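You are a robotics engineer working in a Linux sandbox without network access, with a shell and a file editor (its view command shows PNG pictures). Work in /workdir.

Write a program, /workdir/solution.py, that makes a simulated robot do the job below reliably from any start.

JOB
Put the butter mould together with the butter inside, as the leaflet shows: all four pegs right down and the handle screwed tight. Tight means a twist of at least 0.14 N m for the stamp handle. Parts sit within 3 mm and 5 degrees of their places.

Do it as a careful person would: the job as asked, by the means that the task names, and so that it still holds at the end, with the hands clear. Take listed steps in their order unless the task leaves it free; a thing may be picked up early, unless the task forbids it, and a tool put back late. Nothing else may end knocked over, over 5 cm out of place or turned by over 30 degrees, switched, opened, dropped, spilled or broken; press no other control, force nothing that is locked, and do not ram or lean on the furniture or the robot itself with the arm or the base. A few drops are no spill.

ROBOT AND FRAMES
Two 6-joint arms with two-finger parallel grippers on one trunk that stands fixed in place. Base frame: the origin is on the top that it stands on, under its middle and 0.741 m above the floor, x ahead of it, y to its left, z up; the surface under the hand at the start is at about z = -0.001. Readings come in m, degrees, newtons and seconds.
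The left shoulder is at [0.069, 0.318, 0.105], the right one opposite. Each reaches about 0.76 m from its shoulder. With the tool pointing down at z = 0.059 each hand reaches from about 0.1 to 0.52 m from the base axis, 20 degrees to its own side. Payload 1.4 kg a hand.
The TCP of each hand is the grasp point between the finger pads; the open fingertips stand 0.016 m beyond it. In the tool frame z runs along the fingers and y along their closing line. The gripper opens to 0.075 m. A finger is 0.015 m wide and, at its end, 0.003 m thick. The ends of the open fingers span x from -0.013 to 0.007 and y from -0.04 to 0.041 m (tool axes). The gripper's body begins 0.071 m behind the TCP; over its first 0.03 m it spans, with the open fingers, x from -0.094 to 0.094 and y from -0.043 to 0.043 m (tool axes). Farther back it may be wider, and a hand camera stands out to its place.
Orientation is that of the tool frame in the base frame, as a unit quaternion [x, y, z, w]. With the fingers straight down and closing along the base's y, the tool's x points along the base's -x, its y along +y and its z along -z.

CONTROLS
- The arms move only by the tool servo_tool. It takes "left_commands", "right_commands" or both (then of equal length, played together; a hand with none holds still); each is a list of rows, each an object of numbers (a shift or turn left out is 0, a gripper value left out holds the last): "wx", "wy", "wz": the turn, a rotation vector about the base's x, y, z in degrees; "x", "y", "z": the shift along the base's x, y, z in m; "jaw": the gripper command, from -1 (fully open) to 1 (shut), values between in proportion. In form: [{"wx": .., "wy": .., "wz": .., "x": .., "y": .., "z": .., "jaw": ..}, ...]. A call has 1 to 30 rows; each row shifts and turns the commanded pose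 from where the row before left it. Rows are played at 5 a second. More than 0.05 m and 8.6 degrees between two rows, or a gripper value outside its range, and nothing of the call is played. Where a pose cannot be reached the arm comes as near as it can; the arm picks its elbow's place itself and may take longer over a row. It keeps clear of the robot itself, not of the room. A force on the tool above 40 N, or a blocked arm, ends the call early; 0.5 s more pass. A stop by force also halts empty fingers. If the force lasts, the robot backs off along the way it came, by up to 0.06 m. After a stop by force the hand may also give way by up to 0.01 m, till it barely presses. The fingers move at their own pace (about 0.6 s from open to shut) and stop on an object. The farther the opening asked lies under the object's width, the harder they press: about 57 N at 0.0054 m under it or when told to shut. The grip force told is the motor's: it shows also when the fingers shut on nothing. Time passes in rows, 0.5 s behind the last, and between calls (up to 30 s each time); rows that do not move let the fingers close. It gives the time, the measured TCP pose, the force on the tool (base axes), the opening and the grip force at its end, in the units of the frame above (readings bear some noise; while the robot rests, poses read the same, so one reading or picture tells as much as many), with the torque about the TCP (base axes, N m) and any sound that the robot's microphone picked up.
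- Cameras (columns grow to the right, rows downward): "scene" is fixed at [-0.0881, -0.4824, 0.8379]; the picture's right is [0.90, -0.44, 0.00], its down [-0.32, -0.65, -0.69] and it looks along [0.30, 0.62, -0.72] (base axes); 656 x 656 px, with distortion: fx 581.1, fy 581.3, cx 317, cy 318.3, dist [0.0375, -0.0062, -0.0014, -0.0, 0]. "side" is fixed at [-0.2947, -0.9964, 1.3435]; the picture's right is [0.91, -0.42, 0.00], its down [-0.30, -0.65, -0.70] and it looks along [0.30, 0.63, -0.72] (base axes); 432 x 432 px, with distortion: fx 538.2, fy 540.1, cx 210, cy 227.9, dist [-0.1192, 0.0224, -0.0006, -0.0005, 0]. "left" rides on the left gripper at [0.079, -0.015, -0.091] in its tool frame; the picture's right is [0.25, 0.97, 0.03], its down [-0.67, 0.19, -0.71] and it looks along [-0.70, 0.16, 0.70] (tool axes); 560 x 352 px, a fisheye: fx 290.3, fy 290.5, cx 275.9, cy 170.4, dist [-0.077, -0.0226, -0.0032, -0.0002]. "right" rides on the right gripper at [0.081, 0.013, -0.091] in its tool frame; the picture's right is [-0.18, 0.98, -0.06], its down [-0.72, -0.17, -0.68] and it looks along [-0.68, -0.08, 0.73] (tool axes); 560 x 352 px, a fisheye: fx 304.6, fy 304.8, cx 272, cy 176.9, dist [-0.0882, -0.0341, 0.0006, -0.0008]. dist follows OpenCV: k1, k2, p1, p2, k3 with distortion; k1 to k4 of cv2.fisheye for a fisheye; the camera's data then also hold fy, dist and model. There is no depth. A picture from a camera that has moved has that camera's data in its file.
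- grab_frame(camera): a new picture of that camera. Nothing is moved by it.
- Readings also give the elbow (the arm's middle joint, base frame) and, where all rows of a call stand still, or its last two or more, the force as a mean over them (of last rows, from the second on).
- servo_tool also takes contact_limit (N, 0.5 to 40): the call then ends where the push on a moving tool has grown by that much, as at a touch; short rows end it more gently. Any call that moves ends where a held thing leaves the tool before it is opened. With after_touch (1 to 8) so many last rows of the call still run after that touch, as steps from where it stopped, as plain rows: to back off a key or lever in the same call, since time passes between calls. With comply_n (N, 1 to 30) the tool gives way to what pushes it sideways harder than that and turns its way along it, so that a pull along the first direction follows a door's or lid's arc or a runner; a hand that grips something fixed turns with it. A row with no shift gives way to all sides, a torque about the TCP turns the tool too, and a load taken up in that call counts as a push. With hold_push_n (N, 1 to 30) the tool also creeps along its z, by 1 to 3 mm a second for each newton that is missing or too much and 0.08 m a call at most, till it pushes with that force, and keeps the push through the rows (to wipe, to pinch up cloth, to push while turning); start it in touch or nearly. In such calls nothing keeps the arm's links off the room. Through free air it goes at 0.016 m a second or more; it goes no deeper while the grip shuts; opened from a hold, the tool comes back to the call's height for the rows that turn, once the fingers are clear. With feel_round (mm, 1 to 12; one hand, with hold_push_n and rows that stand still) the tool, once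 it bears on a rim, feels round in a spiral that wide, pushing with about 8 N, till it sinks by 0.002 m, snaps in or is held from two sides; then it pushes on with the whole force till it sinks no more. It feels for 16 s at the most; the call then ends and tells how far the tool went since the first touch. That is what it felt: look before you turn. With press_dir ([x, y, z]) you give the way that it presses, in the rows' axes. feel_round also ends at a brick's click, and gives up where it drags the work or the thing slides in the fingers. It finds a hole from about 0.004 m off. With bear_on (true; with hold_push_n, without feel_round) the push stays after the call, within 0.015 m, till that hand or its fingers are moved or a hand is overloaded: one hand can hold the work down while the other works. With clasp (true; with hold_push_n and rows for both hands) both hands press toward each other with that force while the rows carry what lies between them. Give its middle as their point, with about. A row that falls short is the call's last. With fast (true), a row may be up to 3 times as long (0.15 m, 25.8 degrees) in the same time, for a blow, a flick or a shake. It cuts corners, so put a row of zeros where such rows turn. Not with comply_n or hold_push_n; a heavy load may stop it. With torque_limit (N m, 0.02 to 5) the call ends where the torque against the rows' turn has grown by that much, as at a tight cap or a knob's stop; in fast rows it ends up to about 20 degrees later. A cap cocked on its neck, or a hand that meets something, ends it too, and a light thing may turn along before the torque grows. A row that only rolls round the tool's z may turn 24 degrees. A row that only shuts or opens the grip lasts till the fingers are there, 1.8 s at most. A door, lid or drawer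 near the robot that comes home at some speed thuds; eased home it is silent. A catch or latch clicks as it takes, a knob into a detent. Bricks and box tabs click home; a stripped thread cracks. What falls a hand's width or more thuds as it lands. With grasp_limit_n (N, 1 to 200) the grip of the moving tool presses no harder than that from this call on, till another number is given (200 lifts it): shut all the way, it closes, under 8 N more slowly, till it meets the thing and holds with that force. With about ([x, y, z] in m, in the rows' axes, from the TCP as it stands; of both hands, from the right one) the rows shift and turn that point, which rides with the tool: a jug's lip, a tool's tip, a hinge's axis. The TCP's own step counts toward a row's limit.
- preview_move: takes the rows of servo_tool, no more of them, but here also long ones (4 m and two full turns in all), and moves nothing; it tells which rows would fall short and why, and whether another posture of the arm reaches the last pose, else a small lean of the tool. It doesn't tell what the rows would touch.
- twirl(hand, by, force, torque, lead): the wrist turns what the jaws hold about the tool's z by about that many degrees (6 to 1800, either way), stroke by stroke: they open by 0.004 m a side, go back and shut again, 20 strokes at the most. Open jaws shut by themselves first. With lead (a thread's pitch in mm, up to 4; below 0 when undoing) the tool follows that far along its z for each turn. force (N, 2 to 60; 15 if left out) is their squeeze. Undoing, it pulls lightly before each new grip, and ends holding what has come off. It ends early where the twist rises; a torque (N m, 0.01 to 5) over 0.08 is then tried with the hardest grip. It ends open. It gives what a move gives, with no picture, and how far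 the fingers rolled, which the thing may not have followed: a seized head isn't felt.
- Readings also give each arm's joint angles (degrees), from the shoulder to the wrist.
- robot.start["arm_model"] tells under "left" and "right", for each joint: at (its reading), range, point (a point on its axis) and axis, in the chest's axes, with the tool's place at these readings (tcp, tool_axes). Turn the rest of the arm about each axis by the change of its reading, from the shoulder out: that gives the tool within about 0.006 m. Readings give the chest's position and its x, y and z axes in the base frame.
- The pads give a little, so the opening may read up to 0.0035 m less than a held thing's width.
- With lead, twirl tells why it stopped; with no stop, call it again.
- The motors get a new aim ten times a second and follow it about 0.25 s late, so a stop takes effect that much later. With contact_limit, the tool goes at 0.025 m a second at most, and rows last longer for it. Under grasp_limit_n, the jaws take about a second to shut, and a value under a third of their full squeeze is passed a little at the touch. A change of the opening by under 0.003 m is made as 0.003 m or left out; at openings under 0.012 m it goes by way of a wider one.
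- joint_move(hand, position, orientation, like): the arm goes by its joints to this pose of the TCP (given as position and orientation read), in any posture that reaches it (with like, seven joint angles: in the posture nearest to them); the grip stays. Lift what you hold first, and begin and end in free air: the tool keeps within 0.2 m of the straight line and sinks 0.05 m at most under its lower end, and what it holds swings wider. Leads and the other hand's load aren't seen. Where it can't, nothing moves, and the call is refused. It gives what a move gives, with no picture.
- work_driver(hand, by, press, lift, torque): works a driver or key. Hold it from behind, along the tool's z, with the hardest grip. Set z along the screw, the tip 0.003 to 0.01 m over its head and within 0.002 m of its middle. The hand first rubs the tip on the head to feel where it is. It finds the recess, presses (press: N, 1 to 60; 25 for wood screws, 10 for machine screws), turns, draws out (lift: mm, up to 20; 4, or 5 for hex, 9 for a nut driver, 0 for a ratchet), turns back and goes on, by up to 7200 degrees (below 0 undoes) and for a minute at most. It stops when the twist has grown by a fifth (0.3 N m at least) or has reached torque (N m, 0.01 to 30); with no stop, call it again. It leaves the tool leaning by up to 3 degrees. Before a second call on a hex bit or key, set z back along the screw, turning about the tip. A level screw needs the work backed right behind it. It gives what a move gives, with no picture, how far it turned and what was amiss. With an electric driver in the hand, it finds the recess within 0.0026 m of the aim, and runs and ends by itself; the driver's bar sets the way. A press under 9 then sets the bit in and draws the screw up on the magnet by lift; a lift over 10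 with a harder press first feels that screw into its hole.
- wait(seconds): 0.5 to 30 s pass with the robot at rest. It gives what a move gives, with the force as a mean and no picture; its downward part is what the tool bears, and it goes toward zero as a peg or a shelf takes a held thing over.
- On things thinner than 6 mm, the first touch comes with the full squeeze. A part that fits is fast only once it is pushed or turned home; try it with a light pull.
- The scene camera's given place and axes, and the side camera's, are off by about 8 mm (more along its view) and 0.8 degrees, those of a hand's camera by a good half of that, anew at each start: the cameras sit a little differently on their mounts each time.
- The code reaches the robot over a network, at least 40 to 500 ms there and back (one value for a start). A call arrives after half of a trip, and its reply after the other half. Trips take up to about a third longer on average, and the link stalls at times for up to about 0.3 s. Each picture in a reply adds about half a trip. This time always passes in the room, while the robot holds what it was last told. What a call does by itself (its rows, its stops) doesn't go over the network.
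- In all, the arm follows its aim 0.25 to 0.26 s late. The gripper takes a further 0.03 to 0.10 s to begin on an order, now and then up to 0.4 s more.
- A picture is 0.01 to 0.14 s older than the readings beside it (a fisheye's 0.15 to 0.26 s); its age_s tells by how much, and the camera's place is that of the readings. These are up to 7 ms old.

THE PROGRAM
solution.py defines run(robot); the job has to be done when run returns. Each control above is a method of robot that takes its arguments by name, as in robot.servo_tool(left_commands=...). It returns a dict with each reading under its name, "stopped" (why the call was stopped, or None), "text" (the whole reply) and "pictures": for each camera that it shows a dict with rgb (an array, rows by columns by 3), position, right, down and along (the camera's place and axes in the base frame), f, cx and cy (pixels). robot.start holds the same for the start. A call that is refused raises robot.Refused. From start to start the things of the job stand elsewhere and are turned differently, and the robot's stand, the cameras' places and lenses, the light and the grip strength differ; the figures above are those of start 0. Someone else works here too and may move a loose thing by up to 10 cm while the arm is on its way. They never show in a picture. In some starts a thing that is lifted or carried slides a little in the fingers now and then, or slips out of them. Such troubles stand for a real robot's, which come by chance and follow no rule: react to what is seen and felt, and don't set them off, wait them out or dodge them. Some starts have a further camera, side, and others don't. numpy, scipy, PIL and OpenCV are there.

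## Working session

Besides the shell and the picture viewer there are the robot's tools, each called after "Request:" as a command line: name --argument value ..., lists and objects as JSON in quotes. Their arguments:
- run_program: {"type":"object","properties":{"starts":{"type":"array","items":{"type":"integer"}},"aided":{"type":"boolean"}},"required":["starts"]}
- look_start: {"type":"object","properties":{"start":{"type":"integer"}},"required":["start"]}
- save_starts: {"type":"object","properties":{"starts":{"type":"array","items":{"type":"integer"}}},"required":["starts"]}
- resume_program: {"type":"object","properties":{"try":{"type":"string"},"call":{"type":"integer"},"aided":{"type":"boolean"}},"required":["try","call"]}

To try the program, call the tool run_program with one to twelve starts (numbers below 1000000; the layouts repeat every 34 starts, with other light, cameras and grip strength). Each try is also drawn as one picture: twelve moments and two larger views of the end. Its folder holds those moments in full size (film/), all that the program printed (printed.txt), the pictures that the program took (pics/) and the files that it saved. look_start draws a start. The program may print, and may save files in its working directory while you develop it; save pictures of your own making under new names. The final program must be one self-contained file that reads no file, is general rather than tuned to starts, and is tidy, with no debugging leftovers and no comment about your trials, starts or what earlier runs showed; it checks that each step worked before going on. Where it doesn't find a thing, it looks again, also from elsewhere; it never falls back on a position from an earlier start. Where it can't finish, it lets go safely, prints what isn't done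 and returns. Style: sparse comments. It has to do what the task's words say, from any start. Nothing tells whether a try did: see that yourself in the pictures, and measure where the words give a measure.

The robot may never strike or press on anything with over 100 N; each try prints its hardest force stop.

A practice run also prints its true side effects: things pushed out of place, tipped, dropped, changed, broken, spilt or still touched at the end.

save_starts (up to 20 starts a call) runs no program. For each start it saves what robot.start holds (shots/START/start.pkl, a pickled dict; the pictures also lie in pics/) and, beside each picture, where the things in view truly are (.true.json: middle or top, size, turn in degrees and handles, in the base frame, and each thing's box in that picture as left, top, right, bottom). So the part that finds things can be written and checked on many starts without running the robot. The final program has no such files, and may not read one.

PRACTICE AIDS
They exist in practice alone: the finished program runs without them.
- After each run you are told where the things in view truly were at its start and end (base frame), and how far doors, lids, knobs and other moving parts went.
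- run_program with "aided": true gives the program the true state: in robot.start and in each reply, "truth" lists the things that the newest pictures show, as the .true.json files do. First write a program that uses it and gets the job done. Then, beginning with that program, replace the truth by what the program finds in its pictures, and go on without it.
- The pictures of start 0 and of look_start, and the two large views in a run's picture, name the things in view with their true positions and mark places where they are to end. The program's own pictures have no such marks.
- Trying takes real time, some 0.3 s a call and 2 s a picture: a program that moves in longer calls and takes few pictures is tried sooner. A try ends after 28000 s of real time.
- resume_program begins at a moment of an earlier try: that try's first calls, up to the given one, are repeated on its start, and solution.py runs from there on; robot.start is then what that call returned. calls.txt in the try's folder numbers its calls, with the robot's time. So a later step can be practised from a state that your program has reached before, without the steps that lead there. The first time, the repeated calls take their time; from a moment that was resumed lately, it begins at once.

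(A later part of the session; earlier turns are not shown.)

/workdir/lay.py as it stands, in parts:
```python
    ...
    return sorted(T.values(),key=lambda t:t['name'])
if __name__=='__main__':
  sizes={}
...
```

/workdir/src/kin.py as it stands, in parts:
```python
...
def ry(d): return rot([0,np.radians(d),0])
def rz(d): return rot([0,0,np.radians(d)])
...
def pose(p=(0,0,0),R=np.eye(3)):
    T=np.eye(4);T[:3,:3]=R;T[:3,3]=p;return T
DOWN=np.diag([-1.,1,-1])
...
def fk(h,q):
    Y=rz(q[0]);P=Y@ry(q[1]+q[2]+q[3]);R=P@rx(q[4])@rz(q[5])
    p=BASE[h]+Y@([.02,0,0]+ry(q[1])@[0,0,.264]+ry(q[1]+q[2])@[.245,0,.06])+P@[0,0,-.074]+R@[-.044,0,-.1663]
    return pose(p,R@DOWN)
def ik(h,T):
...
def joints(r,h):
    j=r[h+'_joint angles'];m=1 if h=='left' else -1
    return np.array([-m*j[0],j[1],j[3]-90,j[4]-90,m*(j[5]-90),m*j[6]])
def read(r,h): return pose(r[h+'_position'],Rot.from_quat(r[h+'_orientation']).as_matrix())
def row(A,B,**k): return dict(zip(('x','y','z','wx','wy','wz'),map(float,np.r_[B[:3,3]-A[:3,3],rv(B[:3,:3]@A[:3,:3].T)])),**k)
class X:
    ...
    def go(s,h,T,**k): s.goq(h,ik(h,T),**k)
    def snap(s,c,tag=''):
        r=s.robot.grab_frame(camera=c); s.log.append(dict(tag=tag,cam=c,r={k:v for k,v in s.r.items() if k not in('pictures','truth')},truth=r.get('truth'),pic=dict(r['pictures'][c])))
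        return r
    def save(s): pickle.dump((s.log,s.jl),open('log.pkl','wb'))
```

Request:
run_program --starts '[18]' --aided true

```text
start 18: the program crashed; ended at 30 s after 27 calls; force stops 0; side effects: none; picture: runs/005_start18/film.png
truly, at the start (base frame, m): mould board middle [0.283, 0.199, 0.014], turned -86.0 degrees; long side middle [0.239, 0.506, 0.041], turned 111.0 degrees; long side middle [0.287, 0.524, 0.041], turned 111.0 degrees; end piece middle [0.142, 0.468, 0.041], turned 111.0 degrees; end piece middle [0.19, 0.487, 0.041], turned 111.0 degrees; peg middle [0.119, 0.009, 0.039], turned 140.0 degrees; peg middle [0.143, -0.03, 0.039], turned 37.0 degrees; peg middle [0.167, -0.07, 0.039], turned -156.0 degrees; peg middle [0.19, -0.109, 0.039], turned 85.0 degrees; butter block middle [0.405, -0.003, 0.029], turned 164.0 degrees; butter stamp middle [0.432, 0.279, 0.015], turned -177.0 degrees; stamp handle middle [0.444, 0.375, 0.015], turned 20.0 degrees; leaflet middle [0.658, 0.26, 0.131], turned -85.0 degrees; butter tile middle [0.427, -0.038, 0.003], turned -22.0 degrees; slotted holder middle [0.214, 0.496, 0.01], turned -69.0 degrees; peg holder middle [0.155, -0.05, 0.017], turned -59.0 degrees
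truly, at the end (base frame, m): mould board middle [0.283, 0.199, 0.014], turned -86.0 degrees; long side middle [0.239, 0.506, 0.041], turned 111.0 degrees; long side middle [0.287, 0.524, 0.041], turned 111.0 degrees; end piece middle [0.142, 0.468, 0.041], turned 111.0 degrees; end piece middle [0.19, 0.487, 0.041], turned 111.0 degrees; peg middle [0.119, 0.009, 0.039], turned 140.0 degrees; peg middle [0.143, -0.03, 0.039], turned 37.0 degrees; peg middle [0.167, -0.07, 0.039], turned -156.0 degrees; peg middle [0.19, -0.109, 0.039], turned 85.0 degrees; butter block middle [0.405, -0.003, 0.029], turned 164.0 degrees; butter stamp middle [0.432, 0.279, 0.015], turned -177.0 degrees; stamp handle middle [0.444, 0.375, 0.015], turned 20.0 degrees; leaflet middle [0.658, 0.26, 0.131], turned -85.0 degrees; butter tile middle [0.427, -0.038, 0.003], turned -22.0 degrees; slotted holder middle [0.214, 0.496, 0.01], turned -69.0 degrees; peg holder middle [0.155, -0.05, 0.017], turned -59.0 degrees
0.44  0.13]  [-4.5, -0.7, -3.3]
l 14.4 dq [-0.3 -0.3  0.3 -0.3 -0.3 -0.3] q [  1.3  14.4 -11.7 -14.5   3.3   4.8] lag [ 0.01  0.23 -0.58  0.16  0.14 -0.17]  [-2.7, -0.4, -2.9]
l 15.4 dq [-0.3 -0.3  0.3 -0.3 -0.3 -0.3] q [  1.1  14.4 -11.7 -14.5   3.3   4.8] lag [-0.09 -0.07 -0.28 -0.14 -0.16 -0.47]  [-2.0, 0.0, -1.4]
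l 16.3 dq [-0.3 -0.3  0.3 -0.3 -0.3 -0.3] q [  1.1  14.4 -11.7 -14.5   3.2   4.7] lag [-0.39 -0.37  0.02 -0.44 -0.36 -0.67]  [0.1, 0.1, -1.1]
l 17.3 dq [-0.3 -0.3  0.3 -0.3 -0.3 -0.3] q [  1.1  14.3 -11.7 -14.5   3.1   4.4] lag [-0.69 -0.57  0.32 -0.74 -0.56 -0.67]  [2.3, 1.4, 0.8]
l 18.2 dq [-0.3 -0.3  0.3 -0.3 -0.3 -0.3] q [  0.6  14.3 -11.7 -14.6   3.    4.1] lag [-0.49 -0.87  0.62 -0.94 -0.76 -0.67]  [2.4, 0.1, 1.2]
l 19.1 dq [-0.3 -0.3  0.3 -0.3 -0.3 -0.3] q [  0.3  14.3 -11.7 -14.8   2.7   3.9] lag [-0.49 -1.17  0.92 -1.04 -0.76 -0.77]  [2.3, 0.2, 1.1]
l 20.1 dq [-0.3 -0.3  0.3 -0.3 -0.3 -0.3] q [ -0.2  14.  -11.1 -15.3   2.6   3.5] lag [-0.29 -1.17  0.62 -0.84 -0.96 -0.67]  [4.9, 0.1, 2.8]
l 21.1 dq [-0.3 -0.3  0.3 -0.3 -0.3 -0.3] q [ -0.4  13.7 -11.  -15.5   2.2   3.3] lag [-0.39 -1.17  0.82 -0.94 -0.86 -0.77]  [5.2, 1.2, 3.2]
l 22.1 dq [-0.3 -0.3  0.3 -0.3 -0.3 -0.3] q [ -0.6  13.2 -10.3 -16.1   1.9   2.9] lag [-0.49 -0.97  0.42 -0.64 -0.86 -0.67]  [4.9, 0.7, 2.5]
l 23.0 dq [-0.3 -0.3  0.3 -0.3 -0.3 -0.3] q [ -0.9  13.1 -10.3 -16.2   1.5   2.4] lag [-0.49 -1.17  0.72 -0.84 -0.76 -0.47]  [3.8, -0.1, 2.5]
l 23.9 dq [-0.3 -0.3  0.3 -0.3 -0.3 -0.3] q [ -1.3  12.8 -10.  -16.5   1.3   2.2] lag [-0.39 -1.17  0.72 -0.84 -0.86 -0.57]  [5.1, 0.7, 1.9]
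[ -1.3  12.7  -9.9 -16.6   1.3   2.2]
Traceback (most recent call last):
  File "solution.py", line 58, in run
    x.goq(h,x.q[h]+a*np.array([1,1,-1,1,1,1]),n=n)
    ~~~~~^^^^^^^^^^^^^^^^^^^^^^^^^^^^^^^^^^^^^^^^^
  File "solution.py", line 39, in goq
    for i in range(0,len(rows),30): s.r=s.robot.servo_tool(**{h+'_commands':rows[i:i+30]},**k)
                                        ~~~~~~~~~~~~~~~~~~^^^^^^^^^^^^^^^^^^^^^^^^^^^^^^^^^^^^
Refused: row 1 steps farther than a row can; nothing moved
```

```bash
cd /workdir && head -22 runs/005_start18/printed.txt
```

```text
[[-0. -0.  0.  0.]
 [-0.  0.  0.  0.]
 [-0.  0. -0.  0.]
 [ 0.  0.  0.  0.]] [-0.01  0.12 -0.12  0.13 -0.01  0.01]
l 1.3 dq [ -0.99 -13.17   4.62  -6.64   1.24   0.93] q [ -1.2  12.4 -10.2 -15.7  -0.4   1.2] lag [-0.49 -0.77  0.92 -1.64  0.84  0.43]  [4.3, -0.1, 3.3]
l 2.2 dq [ 0.3  0.3 -0.3  0.3  0.3  0.3] q [ -1.2  12.3 -10.  -16.3   0.1   1.3] lag [-0.19 -0.37  0.42 -0.74  0.64  0.63]  [3.6, 1.2, 2.0]
l 3.1 dq [ 0.3  0.3 -0.3  0.3  0.3  0.3] q [ -1.1  12.4 -10.  -16.3   0.1   1.5] lag [ 0.01 -0.17  0.12 -0.44  0.94  0.73]  [1.1, -0.3, 0.9]
l 4.1 dq [ 0.3  0.3 -0.3  0.3  0.3  0.3] q [ -0.9  12.4 -10.  -16.3   0.5   1.8] lag [ 0.11  0.13 -0.18 -0.14  0.84  0.73]  [-0.3, -0.4, 0.1]
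l 5.0 dq [ 0.3  0.3 -0.3  0.3  0.3  0.3] q [ -0.8  12.4 -10.  -16.3   0.9   2.3] lag [ 0.31  0.43 -0.48  0.16  0.74  0.53]  [-0.4, -0.6, 0.3]
l 6.0 dq [ 0.3  0.3 -0.3  0.3  0.3  0.3] q [ -0.6  12.4 -10.1 -16.3   1.1   2.4] lag [ 0.41  0.73 -0.68  0.46  0.84  0.73]  [-4.2, -0.9, -2.5]
l 6.9 dq [ 0.3  0.3 -0.3  0.3  0.3  0.3] q [ -0.4  12.4 -10.  -16.3   1.5   2.9] lag [ 0.51  1.03 -1.08  0.76  0.74  0.53]  [-2.6, -0.4, -1.9]
l 7.8 dq [ 0.3  0.3 -0.3  0.3  0.3  0.3] q [ -0.   12.7 -10.1 -16.2   1.6   3.1] lag [ 0.41  1.03 -1.28  0.96  0.94  0.63]  [-5.2, 0.1, -3.5]
l 8.8 dq [ 0.3  0.3 -0.3  0.3  0.3  0.3] q [  0.2  12.7 -10.1 -16.    1.9   3.3] lag [ 0.51  1.33 -1.58  1.06  0.94  0.73]  [-3.7, -0.3, -3.1]
l 9.7 dq [ 0.3  0.3 -0.3  0.3  0.3  0.3] q [  0.4  13.5 -10.7 -15.4   2.4   3.9] lag [ 0.61  0.83 -1.28  0.76  0.74  0.43]  [-5.2, -0.7, -3.8]
l 10.7 dq [ 0.3  0.3 -0.3  0.3  0.3  0.3] q [  0.7  13.7 -10.9 -15.2   2.8   4.2] lag [ 0.61  0.93 -1.38  0.86  0.64  0.43]  [-5.2, -1.8, -3.4]
l 11.6 dq [ 0.3  0.3 -0.3  0.3  0.3  0.3] q [  0.9  13.7 -11.  -15.1   3.    4.3] lag [ 0.71  1.23 -1.58  1.06  0.74  0.63]  [-5.1, -0.6, -3.2]
l 12.6 dq [ 0.3  0.3 -0.3  0.3  0.3  0.3] q [  1.5  14.4 -11.7 -14.5   3.1   4.6] lag [ 0.41  0.83 -1.18  0.76  0.94  0.63]  [-5.7, -0.9, -3.9]
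l 13.5 dq [-0.3 -0.3  0.3 -0.3 -0.3 -0.3] q [  1.4  14.4 -11.7 -14.5   3.3   4.8] lag [ 0.21  0.53 -0.88  0.46  0.44  0.13]  [-4.5, -0.7, -3.3]
l 14.4 dq [-0.3 -0.3  0.3 -0.3 -0.3 -0.3] q [  1.3  14.4 -11.7 -14.5   3.3   4.8] lag [ 0.01  0.23 -0.58  0.16  0.14 -0.17]  [-2.7, -0.4, -2.9]
l 15.4 dq [-0.3 -0.3  0.3 -0.3 -0.3 -0.3] q [  1.1  14.4 -11.7 -14.5   3.3   4.8] lag [-0.09 -0.07 -0.28 -0.14 -0.16 -0.47]  [-2.0, 0.0, -1.4]
l 16.3 dq [-0.3 -0.3  0.3 -0.3 -0.3 -0.3] q [  1.1  14.4 -11.7 -14.5   3.2   4.7] lag [-0.39 -0.37  0.02 -0.44 -0.36 -0.67]  [0.1, 0.1, -1.1]
l 17.3 dq [-0.3 -0.3  0.3 -0.3 -0.3 -0.3] q [  1.1  14.3 -11.7 -14.5   3.1   4.4] lag [-0.69 -0.57  0.32 -0.74 -0.56 -0.67]  [2.3, 1.4, 0.8]
```

```bash
cd /workdir && cat src/kin.py > solution.py; cat >> solution.py <<'E'
def run(robot):
    x=X(robot);h='left'
    def view(h,p,yaw,tilt,tag):
        T=pose(p,rz(yaw)@ry(-tilt)@DOWN);print(tag,ik(h,T),file=f)
        x.go(h,T,say=False,hold=2);x.snap(h,tag)
    f=open('o.txt','w')
    view(h,[.29,.2,.12],-20,0,'board')
    view(h,[.29,.2,.06],4,0,'board')
    view(h,[.285,.18,.06],-86,0,'board')
    view(h,[.29,.15,.08],-86,-20,'board')
    view(h,[.33,.2,.08],4,0,'board')
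    view(h,[.44,.28,.07],3,5,'stamp')
    view(h,[.43,.29,.06],80,0,'stamp')
    view(h,[.44,.385,.06],100,0,'handle')
    view(h,[.455,.38,.06],20,10,'handle')
    view(h,[.447,.365,.06],-70,0,'handle')
    view(h,[.36,.45,.14],60,10,'holder')
    view(h,[.29,.52,.11],111,0,'holder')
    view(h,[.30,.48,.10],111,-10,'holder')
    view(h,[.30,.53,.11],160,15,'holder')
    view(h,[.16,.48,.12],111,0,'holder')
    view(h,[.14,.47,.10],21,15,'holder')
    view(h,[.3,.3,.16],0,5,'')
    view(h,[.15,-.03,.12],-59,0,'pegs')
    view(h,[.14,-.03,.10],-149,10,'pegs')
    view(h,[.40,.0,.09],-30,10,'butter')
    x.go(h,pose([.40,.29,.17],ry(-15)@DOWN))
    D=np.array([.7,1.35,1.25,1.05,.95,.75])
    q0=x.q[h].copy()
    def seq(qs):
        Ts=[fk(h,q) for q in [x.q[h]]+qs]
        x.r=robot.servo_tool(left_commands=[row(a,b) for a,b in zip(Ts,Ts[1:])]);x.q[h]=qs[-1].copy()
        return ik(h,read(x.r,h))*0+joints(x.r,h)
    S=np.array([1,1,-1,1,1,1])
    j=joints(x.r,h)
    for sg in (1,-1):
      for A in (.8,1,1.2,1.4,1.6,1.8,2.0):
        j2=seq([j,j+sg*A*D*S,j]);print('pulse',sg*A,(j2-j)*S);j=j2
    for k in range(6):
        t=q0+np.random.uniform(-1,1,6)
        j=seq([t+(-1)**i*a*D*S for i,a in enumerate(np.linspace(1.5,.8,8))]+[t]);print('dither',j-t)
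    for j in (0,.5,.8,1,-1):
        x.r=robot.servo_tool(left_commands=[dict(jaw=j)]);print(j,x.r['left_width'],x.r['left_grasp_force'],x.r['clock'],x.q[h]-joints(x.r,h))
        x.snap(h,'jaw')
    x.save()
E
```

```text
(no output)
```

Request:
run_program --starts '[18]' --aided true

```text
start 18: the program ran to its end; ended at 117 s after 71 calls; force stops 0; side effects: none; picture: runs/006_start18/film.png
truly, at the start (base frame, m): mould board middle [0.283, 0.199, 0.014], turned -86.0 degrees; long side middle [0.239, 0.506, 0.041], turned 111.0 degrees; long side middle [0.287, 0.524, 0.041], turned 111.0 degrees; end piece middle [0.142, 0.468, 0.041], turned 111.0 degrees; end piece middle [0.19, 0.487, 0.041], turned 111.0 degrees; peg middle [0.119, 0.009, 0.039], turned 140.0 degrees; peg middle [0.143, -0.03, 0.039], turned 37.0 degrees; peg middle [0.167, -0.07, 0.039], turned -156.0 degrees; peg middle [0.19, -0.109, 0.039], turned 85.0 degrees; butter block middle [0.405, -0.003, 0.029], turned 164.0 degrees; butter stamp middle [0.432, 0.279, 0.015], turned -177.0 degrees; stamp handle middle [0.444, 0.375, 0.015], turned 20.0 degrees; leaflet middle [0.658, 0.26, 0.131], turned -85.0 degrees; butter tile middle [0.427, -0.038, 0.003], turned -22.0 degrees; slotted holder middle [0.214, 0.496, 0.01], turned -69.0 degrees; peg holder middle [0.155, -0.05, 0.017], turned -59.0 degrees
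truly, at the end (base frame, m): mould board middle [0.256, 0.272, 0.014], turned -86.0 degrees; long side middle [0.239, 0.506, 0.041], turned 111.0 degrees; long side middle [0.287, 0.524, 0.041], turned 111.0 degrees; end piece middle [0.142, 0.468, 0.041], turned 111.0 degrees; end piece middle [0.19, 0.487, 0.041], turned 111.0 degrees; peg middle [0.119, 0.009, 0.039], turned 140.0 degrees; peg middle [0.143, -0.03, 0.039], turned 37.0 degrees; peg middle [0.167, -0.07, 0.039], turned -156.0 degrees; peg middle [0.19, -0.109, 0.039], turned 85.0 degrees; butter block middle [0.405, -0.003, 0.029], turned 164.0 degrees; butter stamp middle [0.432, 0.279, 0.015], turned -177.0 degrees; stamp handle middle [0.444, 0.375, 0.015], turned 20.0 degrees; leaflet middle [0.658, 0.26, 0.131], turned -85.0 degrees; butter tile middle [0.427, -0.038, 0.003], turned -22.0 degrees; slotted holder middle [0.214, 0.496, 0.01], turned -69.0 degrees; peg holder middle [0.155, -0.05, 0.017], turned -59.0 degrees
l 75.0 dq [ 39.39 -33.26  31.5   -3.42  -1.47  -9.28] q [ -2.3  13.2 -10.7 -16.2   1.4   2.5] lag [ 0.61 -1.57  1.42 -1.14 -0.96 -0.87]  [4.4, -0.5, 3.3]
pulse 0.8 [ 0.   0.  -0.1  0.  -0.1  0. ]
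pulse 1 [-0.1  0.1 -0.   0.   0.   0.1]
pulse 1.2 [0.  0.3 0.1 0.1 0.  0. ]
pulse 1.4 [-0.1  0.5  0.3  0.2  0.1  0.3]
pulse 1.6 [0.1 0.4 0.3 0.2 0.1 0.3]
pulse 1.8 [0.  0.8 0.6 0.3 0.2 0.2]
pulse 2.0 [ 0.   0.5 -0.   0.2  0.2  0.4]
pulse -0.8 [ 0.   0.  -0.1  0.   0.  -0.1]
pulse -1 [ 0.   0.  -0.4 -0.2  0.   0. ]
pulse -1.2 [-0.1  0.  -0.   0.   0.   0. ]
pulse -1.4 [-0.1  0.  -0.1 -0.1 -0.1  0. ]
pulse -1.6 [-0.3  0.  -0.   0.   0.   0. ]
pulse -1.8 [-0.2 -0.1 -0.5 -0.3 -0.2  0. ]
pulse -2.0 [-0.1 -0.2 -0.6 -0.3 -0.2  0. ]
dither [-0.36  0.09 -0.08  0.47  0.56  0.44]
dither [ 0.02 -0.25  0.43  0.47  0.55  0.24]
dither [-0.36  0.86 -0.23  0.15 -0.27  0.33]
dither [-0.09 -0.04  0.1  -0.32 -0.08 -0.01]
dither [ 0.07  0.39  0.35 -0.16  0.2   0.43]
dither [-0.5   0.25  0.28  0.11  0.13  0.04]
0 0.0381 0.1 110.1 [ 0.5  -0.25 -0.28 -0.11 -0.23 -0.04]
0.5 0.019 0.1 111.6 [ 0.4  -0.25 -0.28 -0.11 -0.23 -0.04]
0.8 0.008 0.0 113.1 [ 0.4  -0.25 -0.28 -0.11 -0.23 -0.04]
1 0.0 45.3 114.6 [ 0.4  -0.25 -0.28 -0.11 -0.23 -0.04]
-1 0.075 0.0 116.3 [ 0.4  -0.25 -0.28 -0.11 -0.23 -0.04]
```

```bash
cd /workdir && cat > mont.py <<'E'
import sys,pickle,numpy as np,cv2
def mont(ims,cols,out,scale=1,flip=True,gamma=.75,labels=None):
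    t=[]
    for i,im in enumerate(ims):
        if flip and im.shape[0]!=im.shape[1]: im=im[::-1,::-1]
        im=cv2.resize(np.ascontiguousarray(im),None,fx=scale,fy=scale,interpolation=cv2.INTER_CUBIC if scale>1 else cv2.INTER_AREA)
        im=(255*(im/255.)**gamma).astype(np.uint8)
        if labels: cv2.putText(im,str(labels[i]),(4,16),0,.55,(255,255,0),1,cv2.LINE_AA)
        t.append(im)
    H=max(a.shape[0] for a in t);W=max(a.shape[1] for a in t)
    M=np.zeros((H*((len(t)+cols-1)//cols),W*cols,3),np.uint8)
    for i,a in enumerate(t): M[i//cols*H:i//cols*H+a.shape[0],i%cols*W:i%cols*W+a.shape[1]]=a
    cv2.imwrite(out,M[...,::-1])
if __name__=='__main__':
    L=pickle.load(open(sys.argv[1]+'/log.pkl','rb'))[0]
    ids=[int(a) for a in sys.argv[4:]]
    mont([L[i]['pic']['rgb'] for i in ids],int(sys.argv[2]),'pics/m.png',float(sys.argv[3]),labels=ids)
E
python3 mont.py runs/006_start18 2 1.7 0 1 2 3 4 5
```

```text
(no output)
```

View /workdir/pics/m.png

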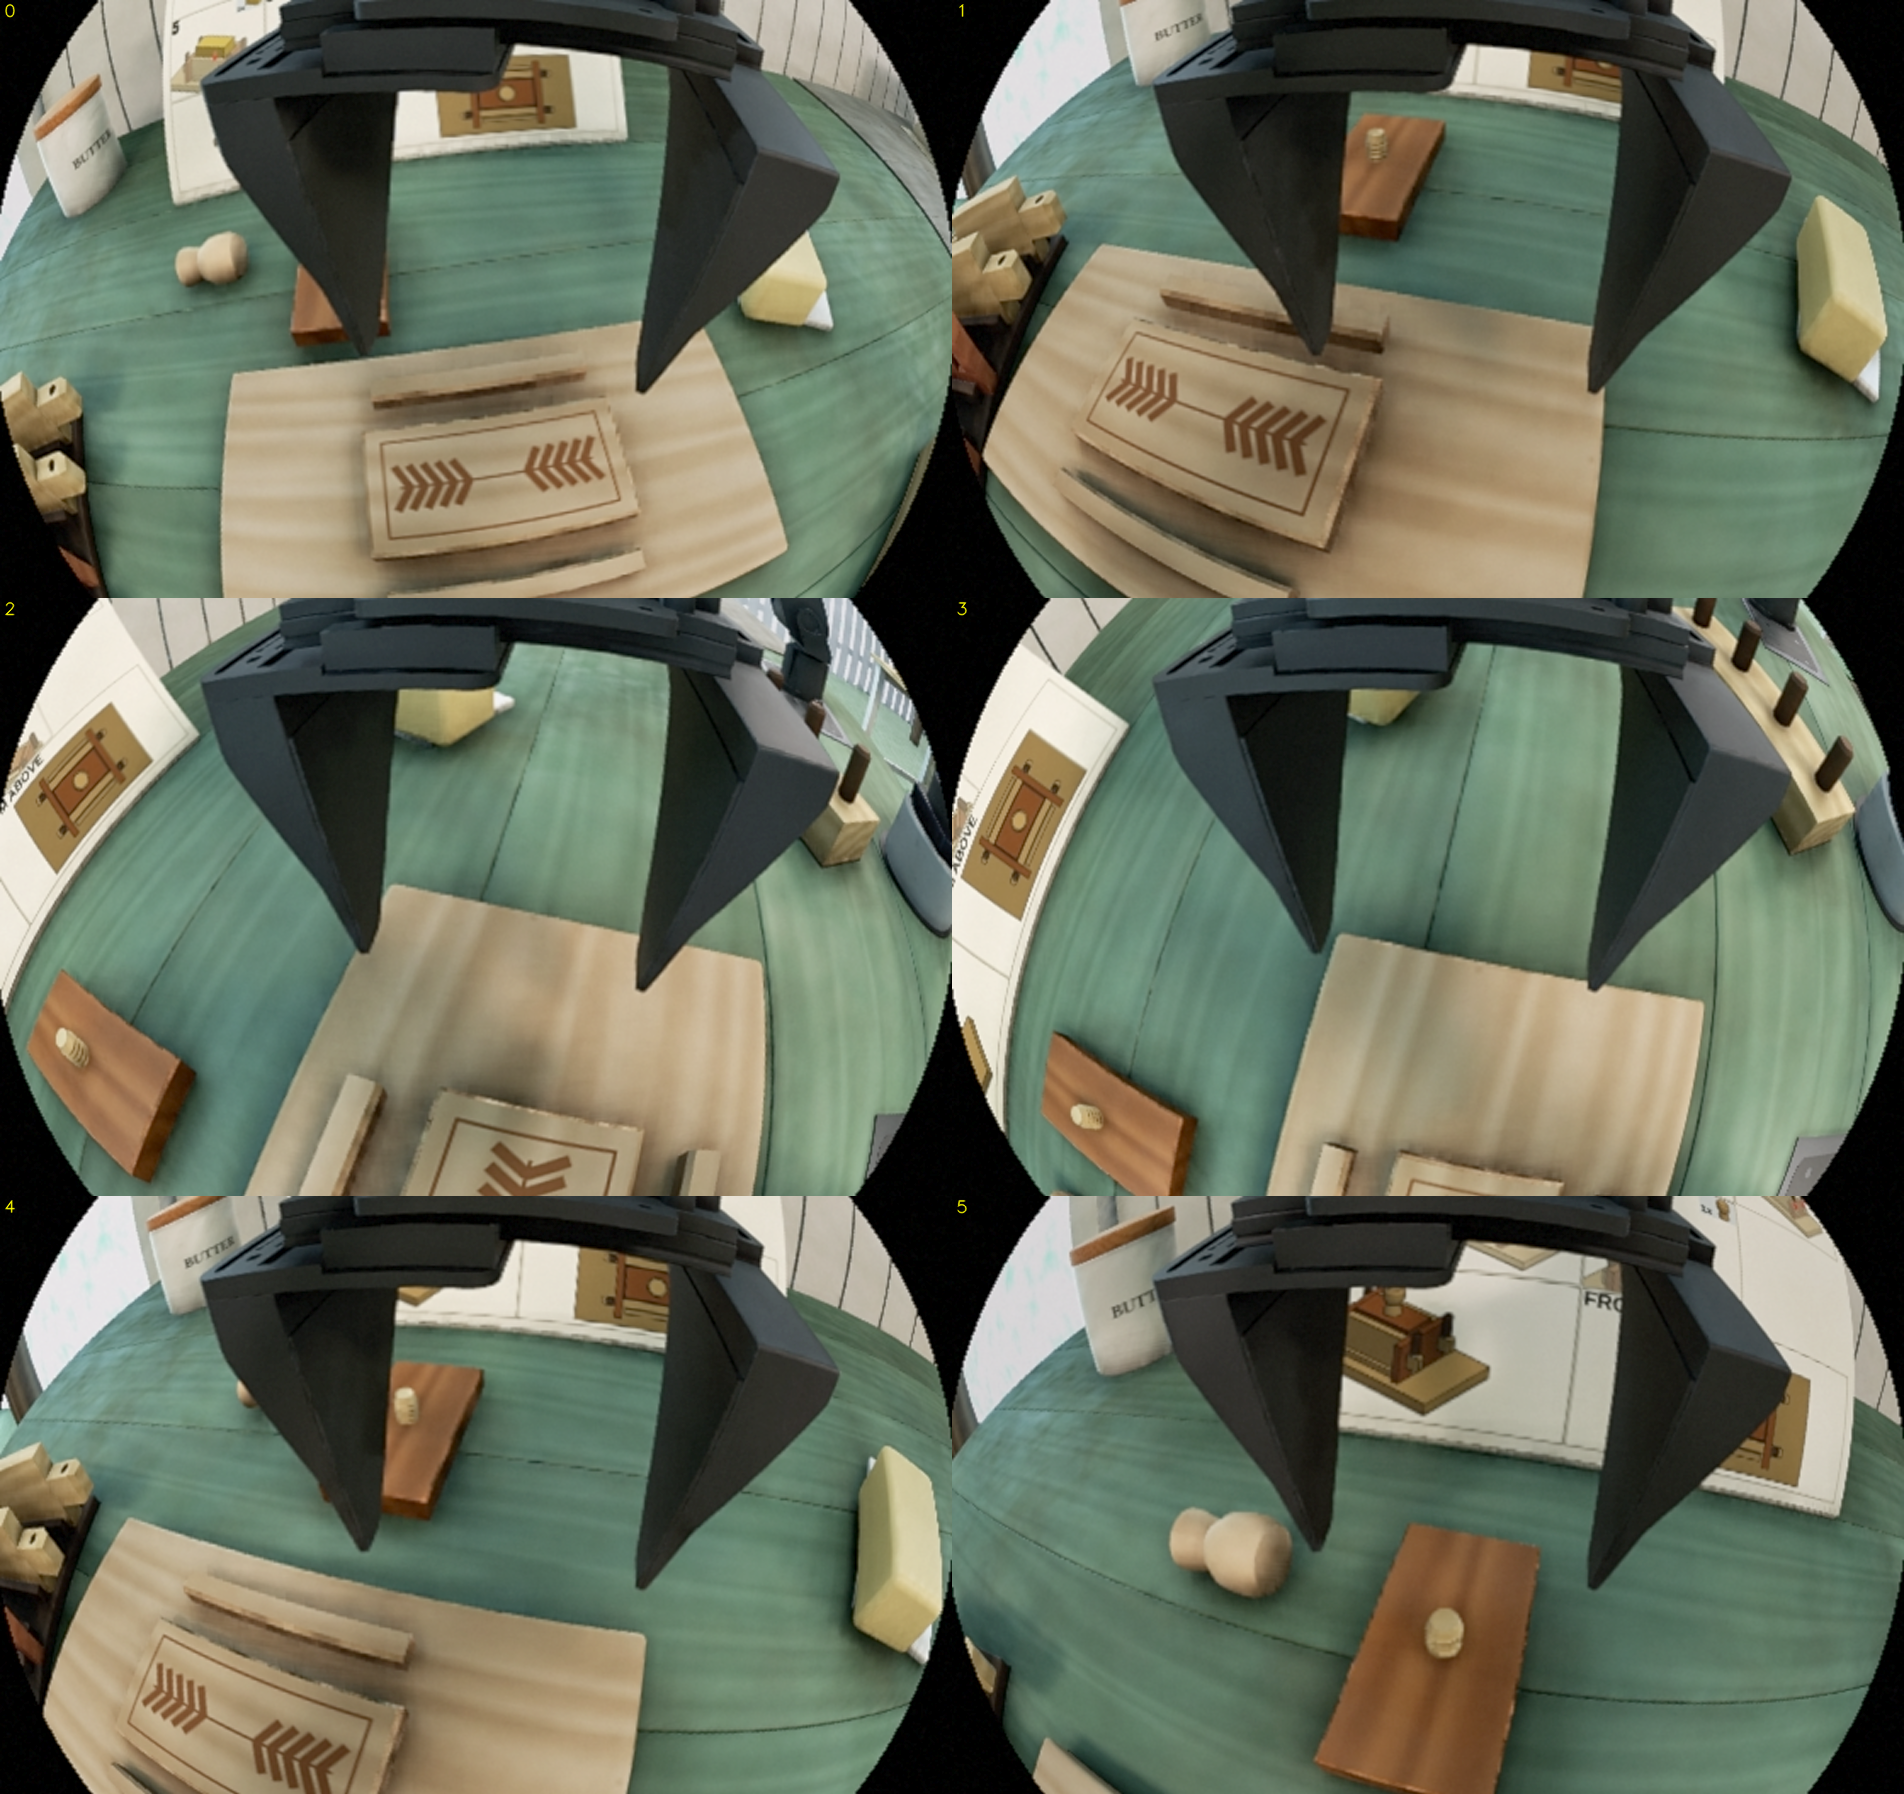

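```bash
cd /workdir && python3 mont.py runs/006_start18 3 1.17 7 8 9 10 11 12 13 14 15 17 18 19 21 22 23
```

```text
(no output)
```

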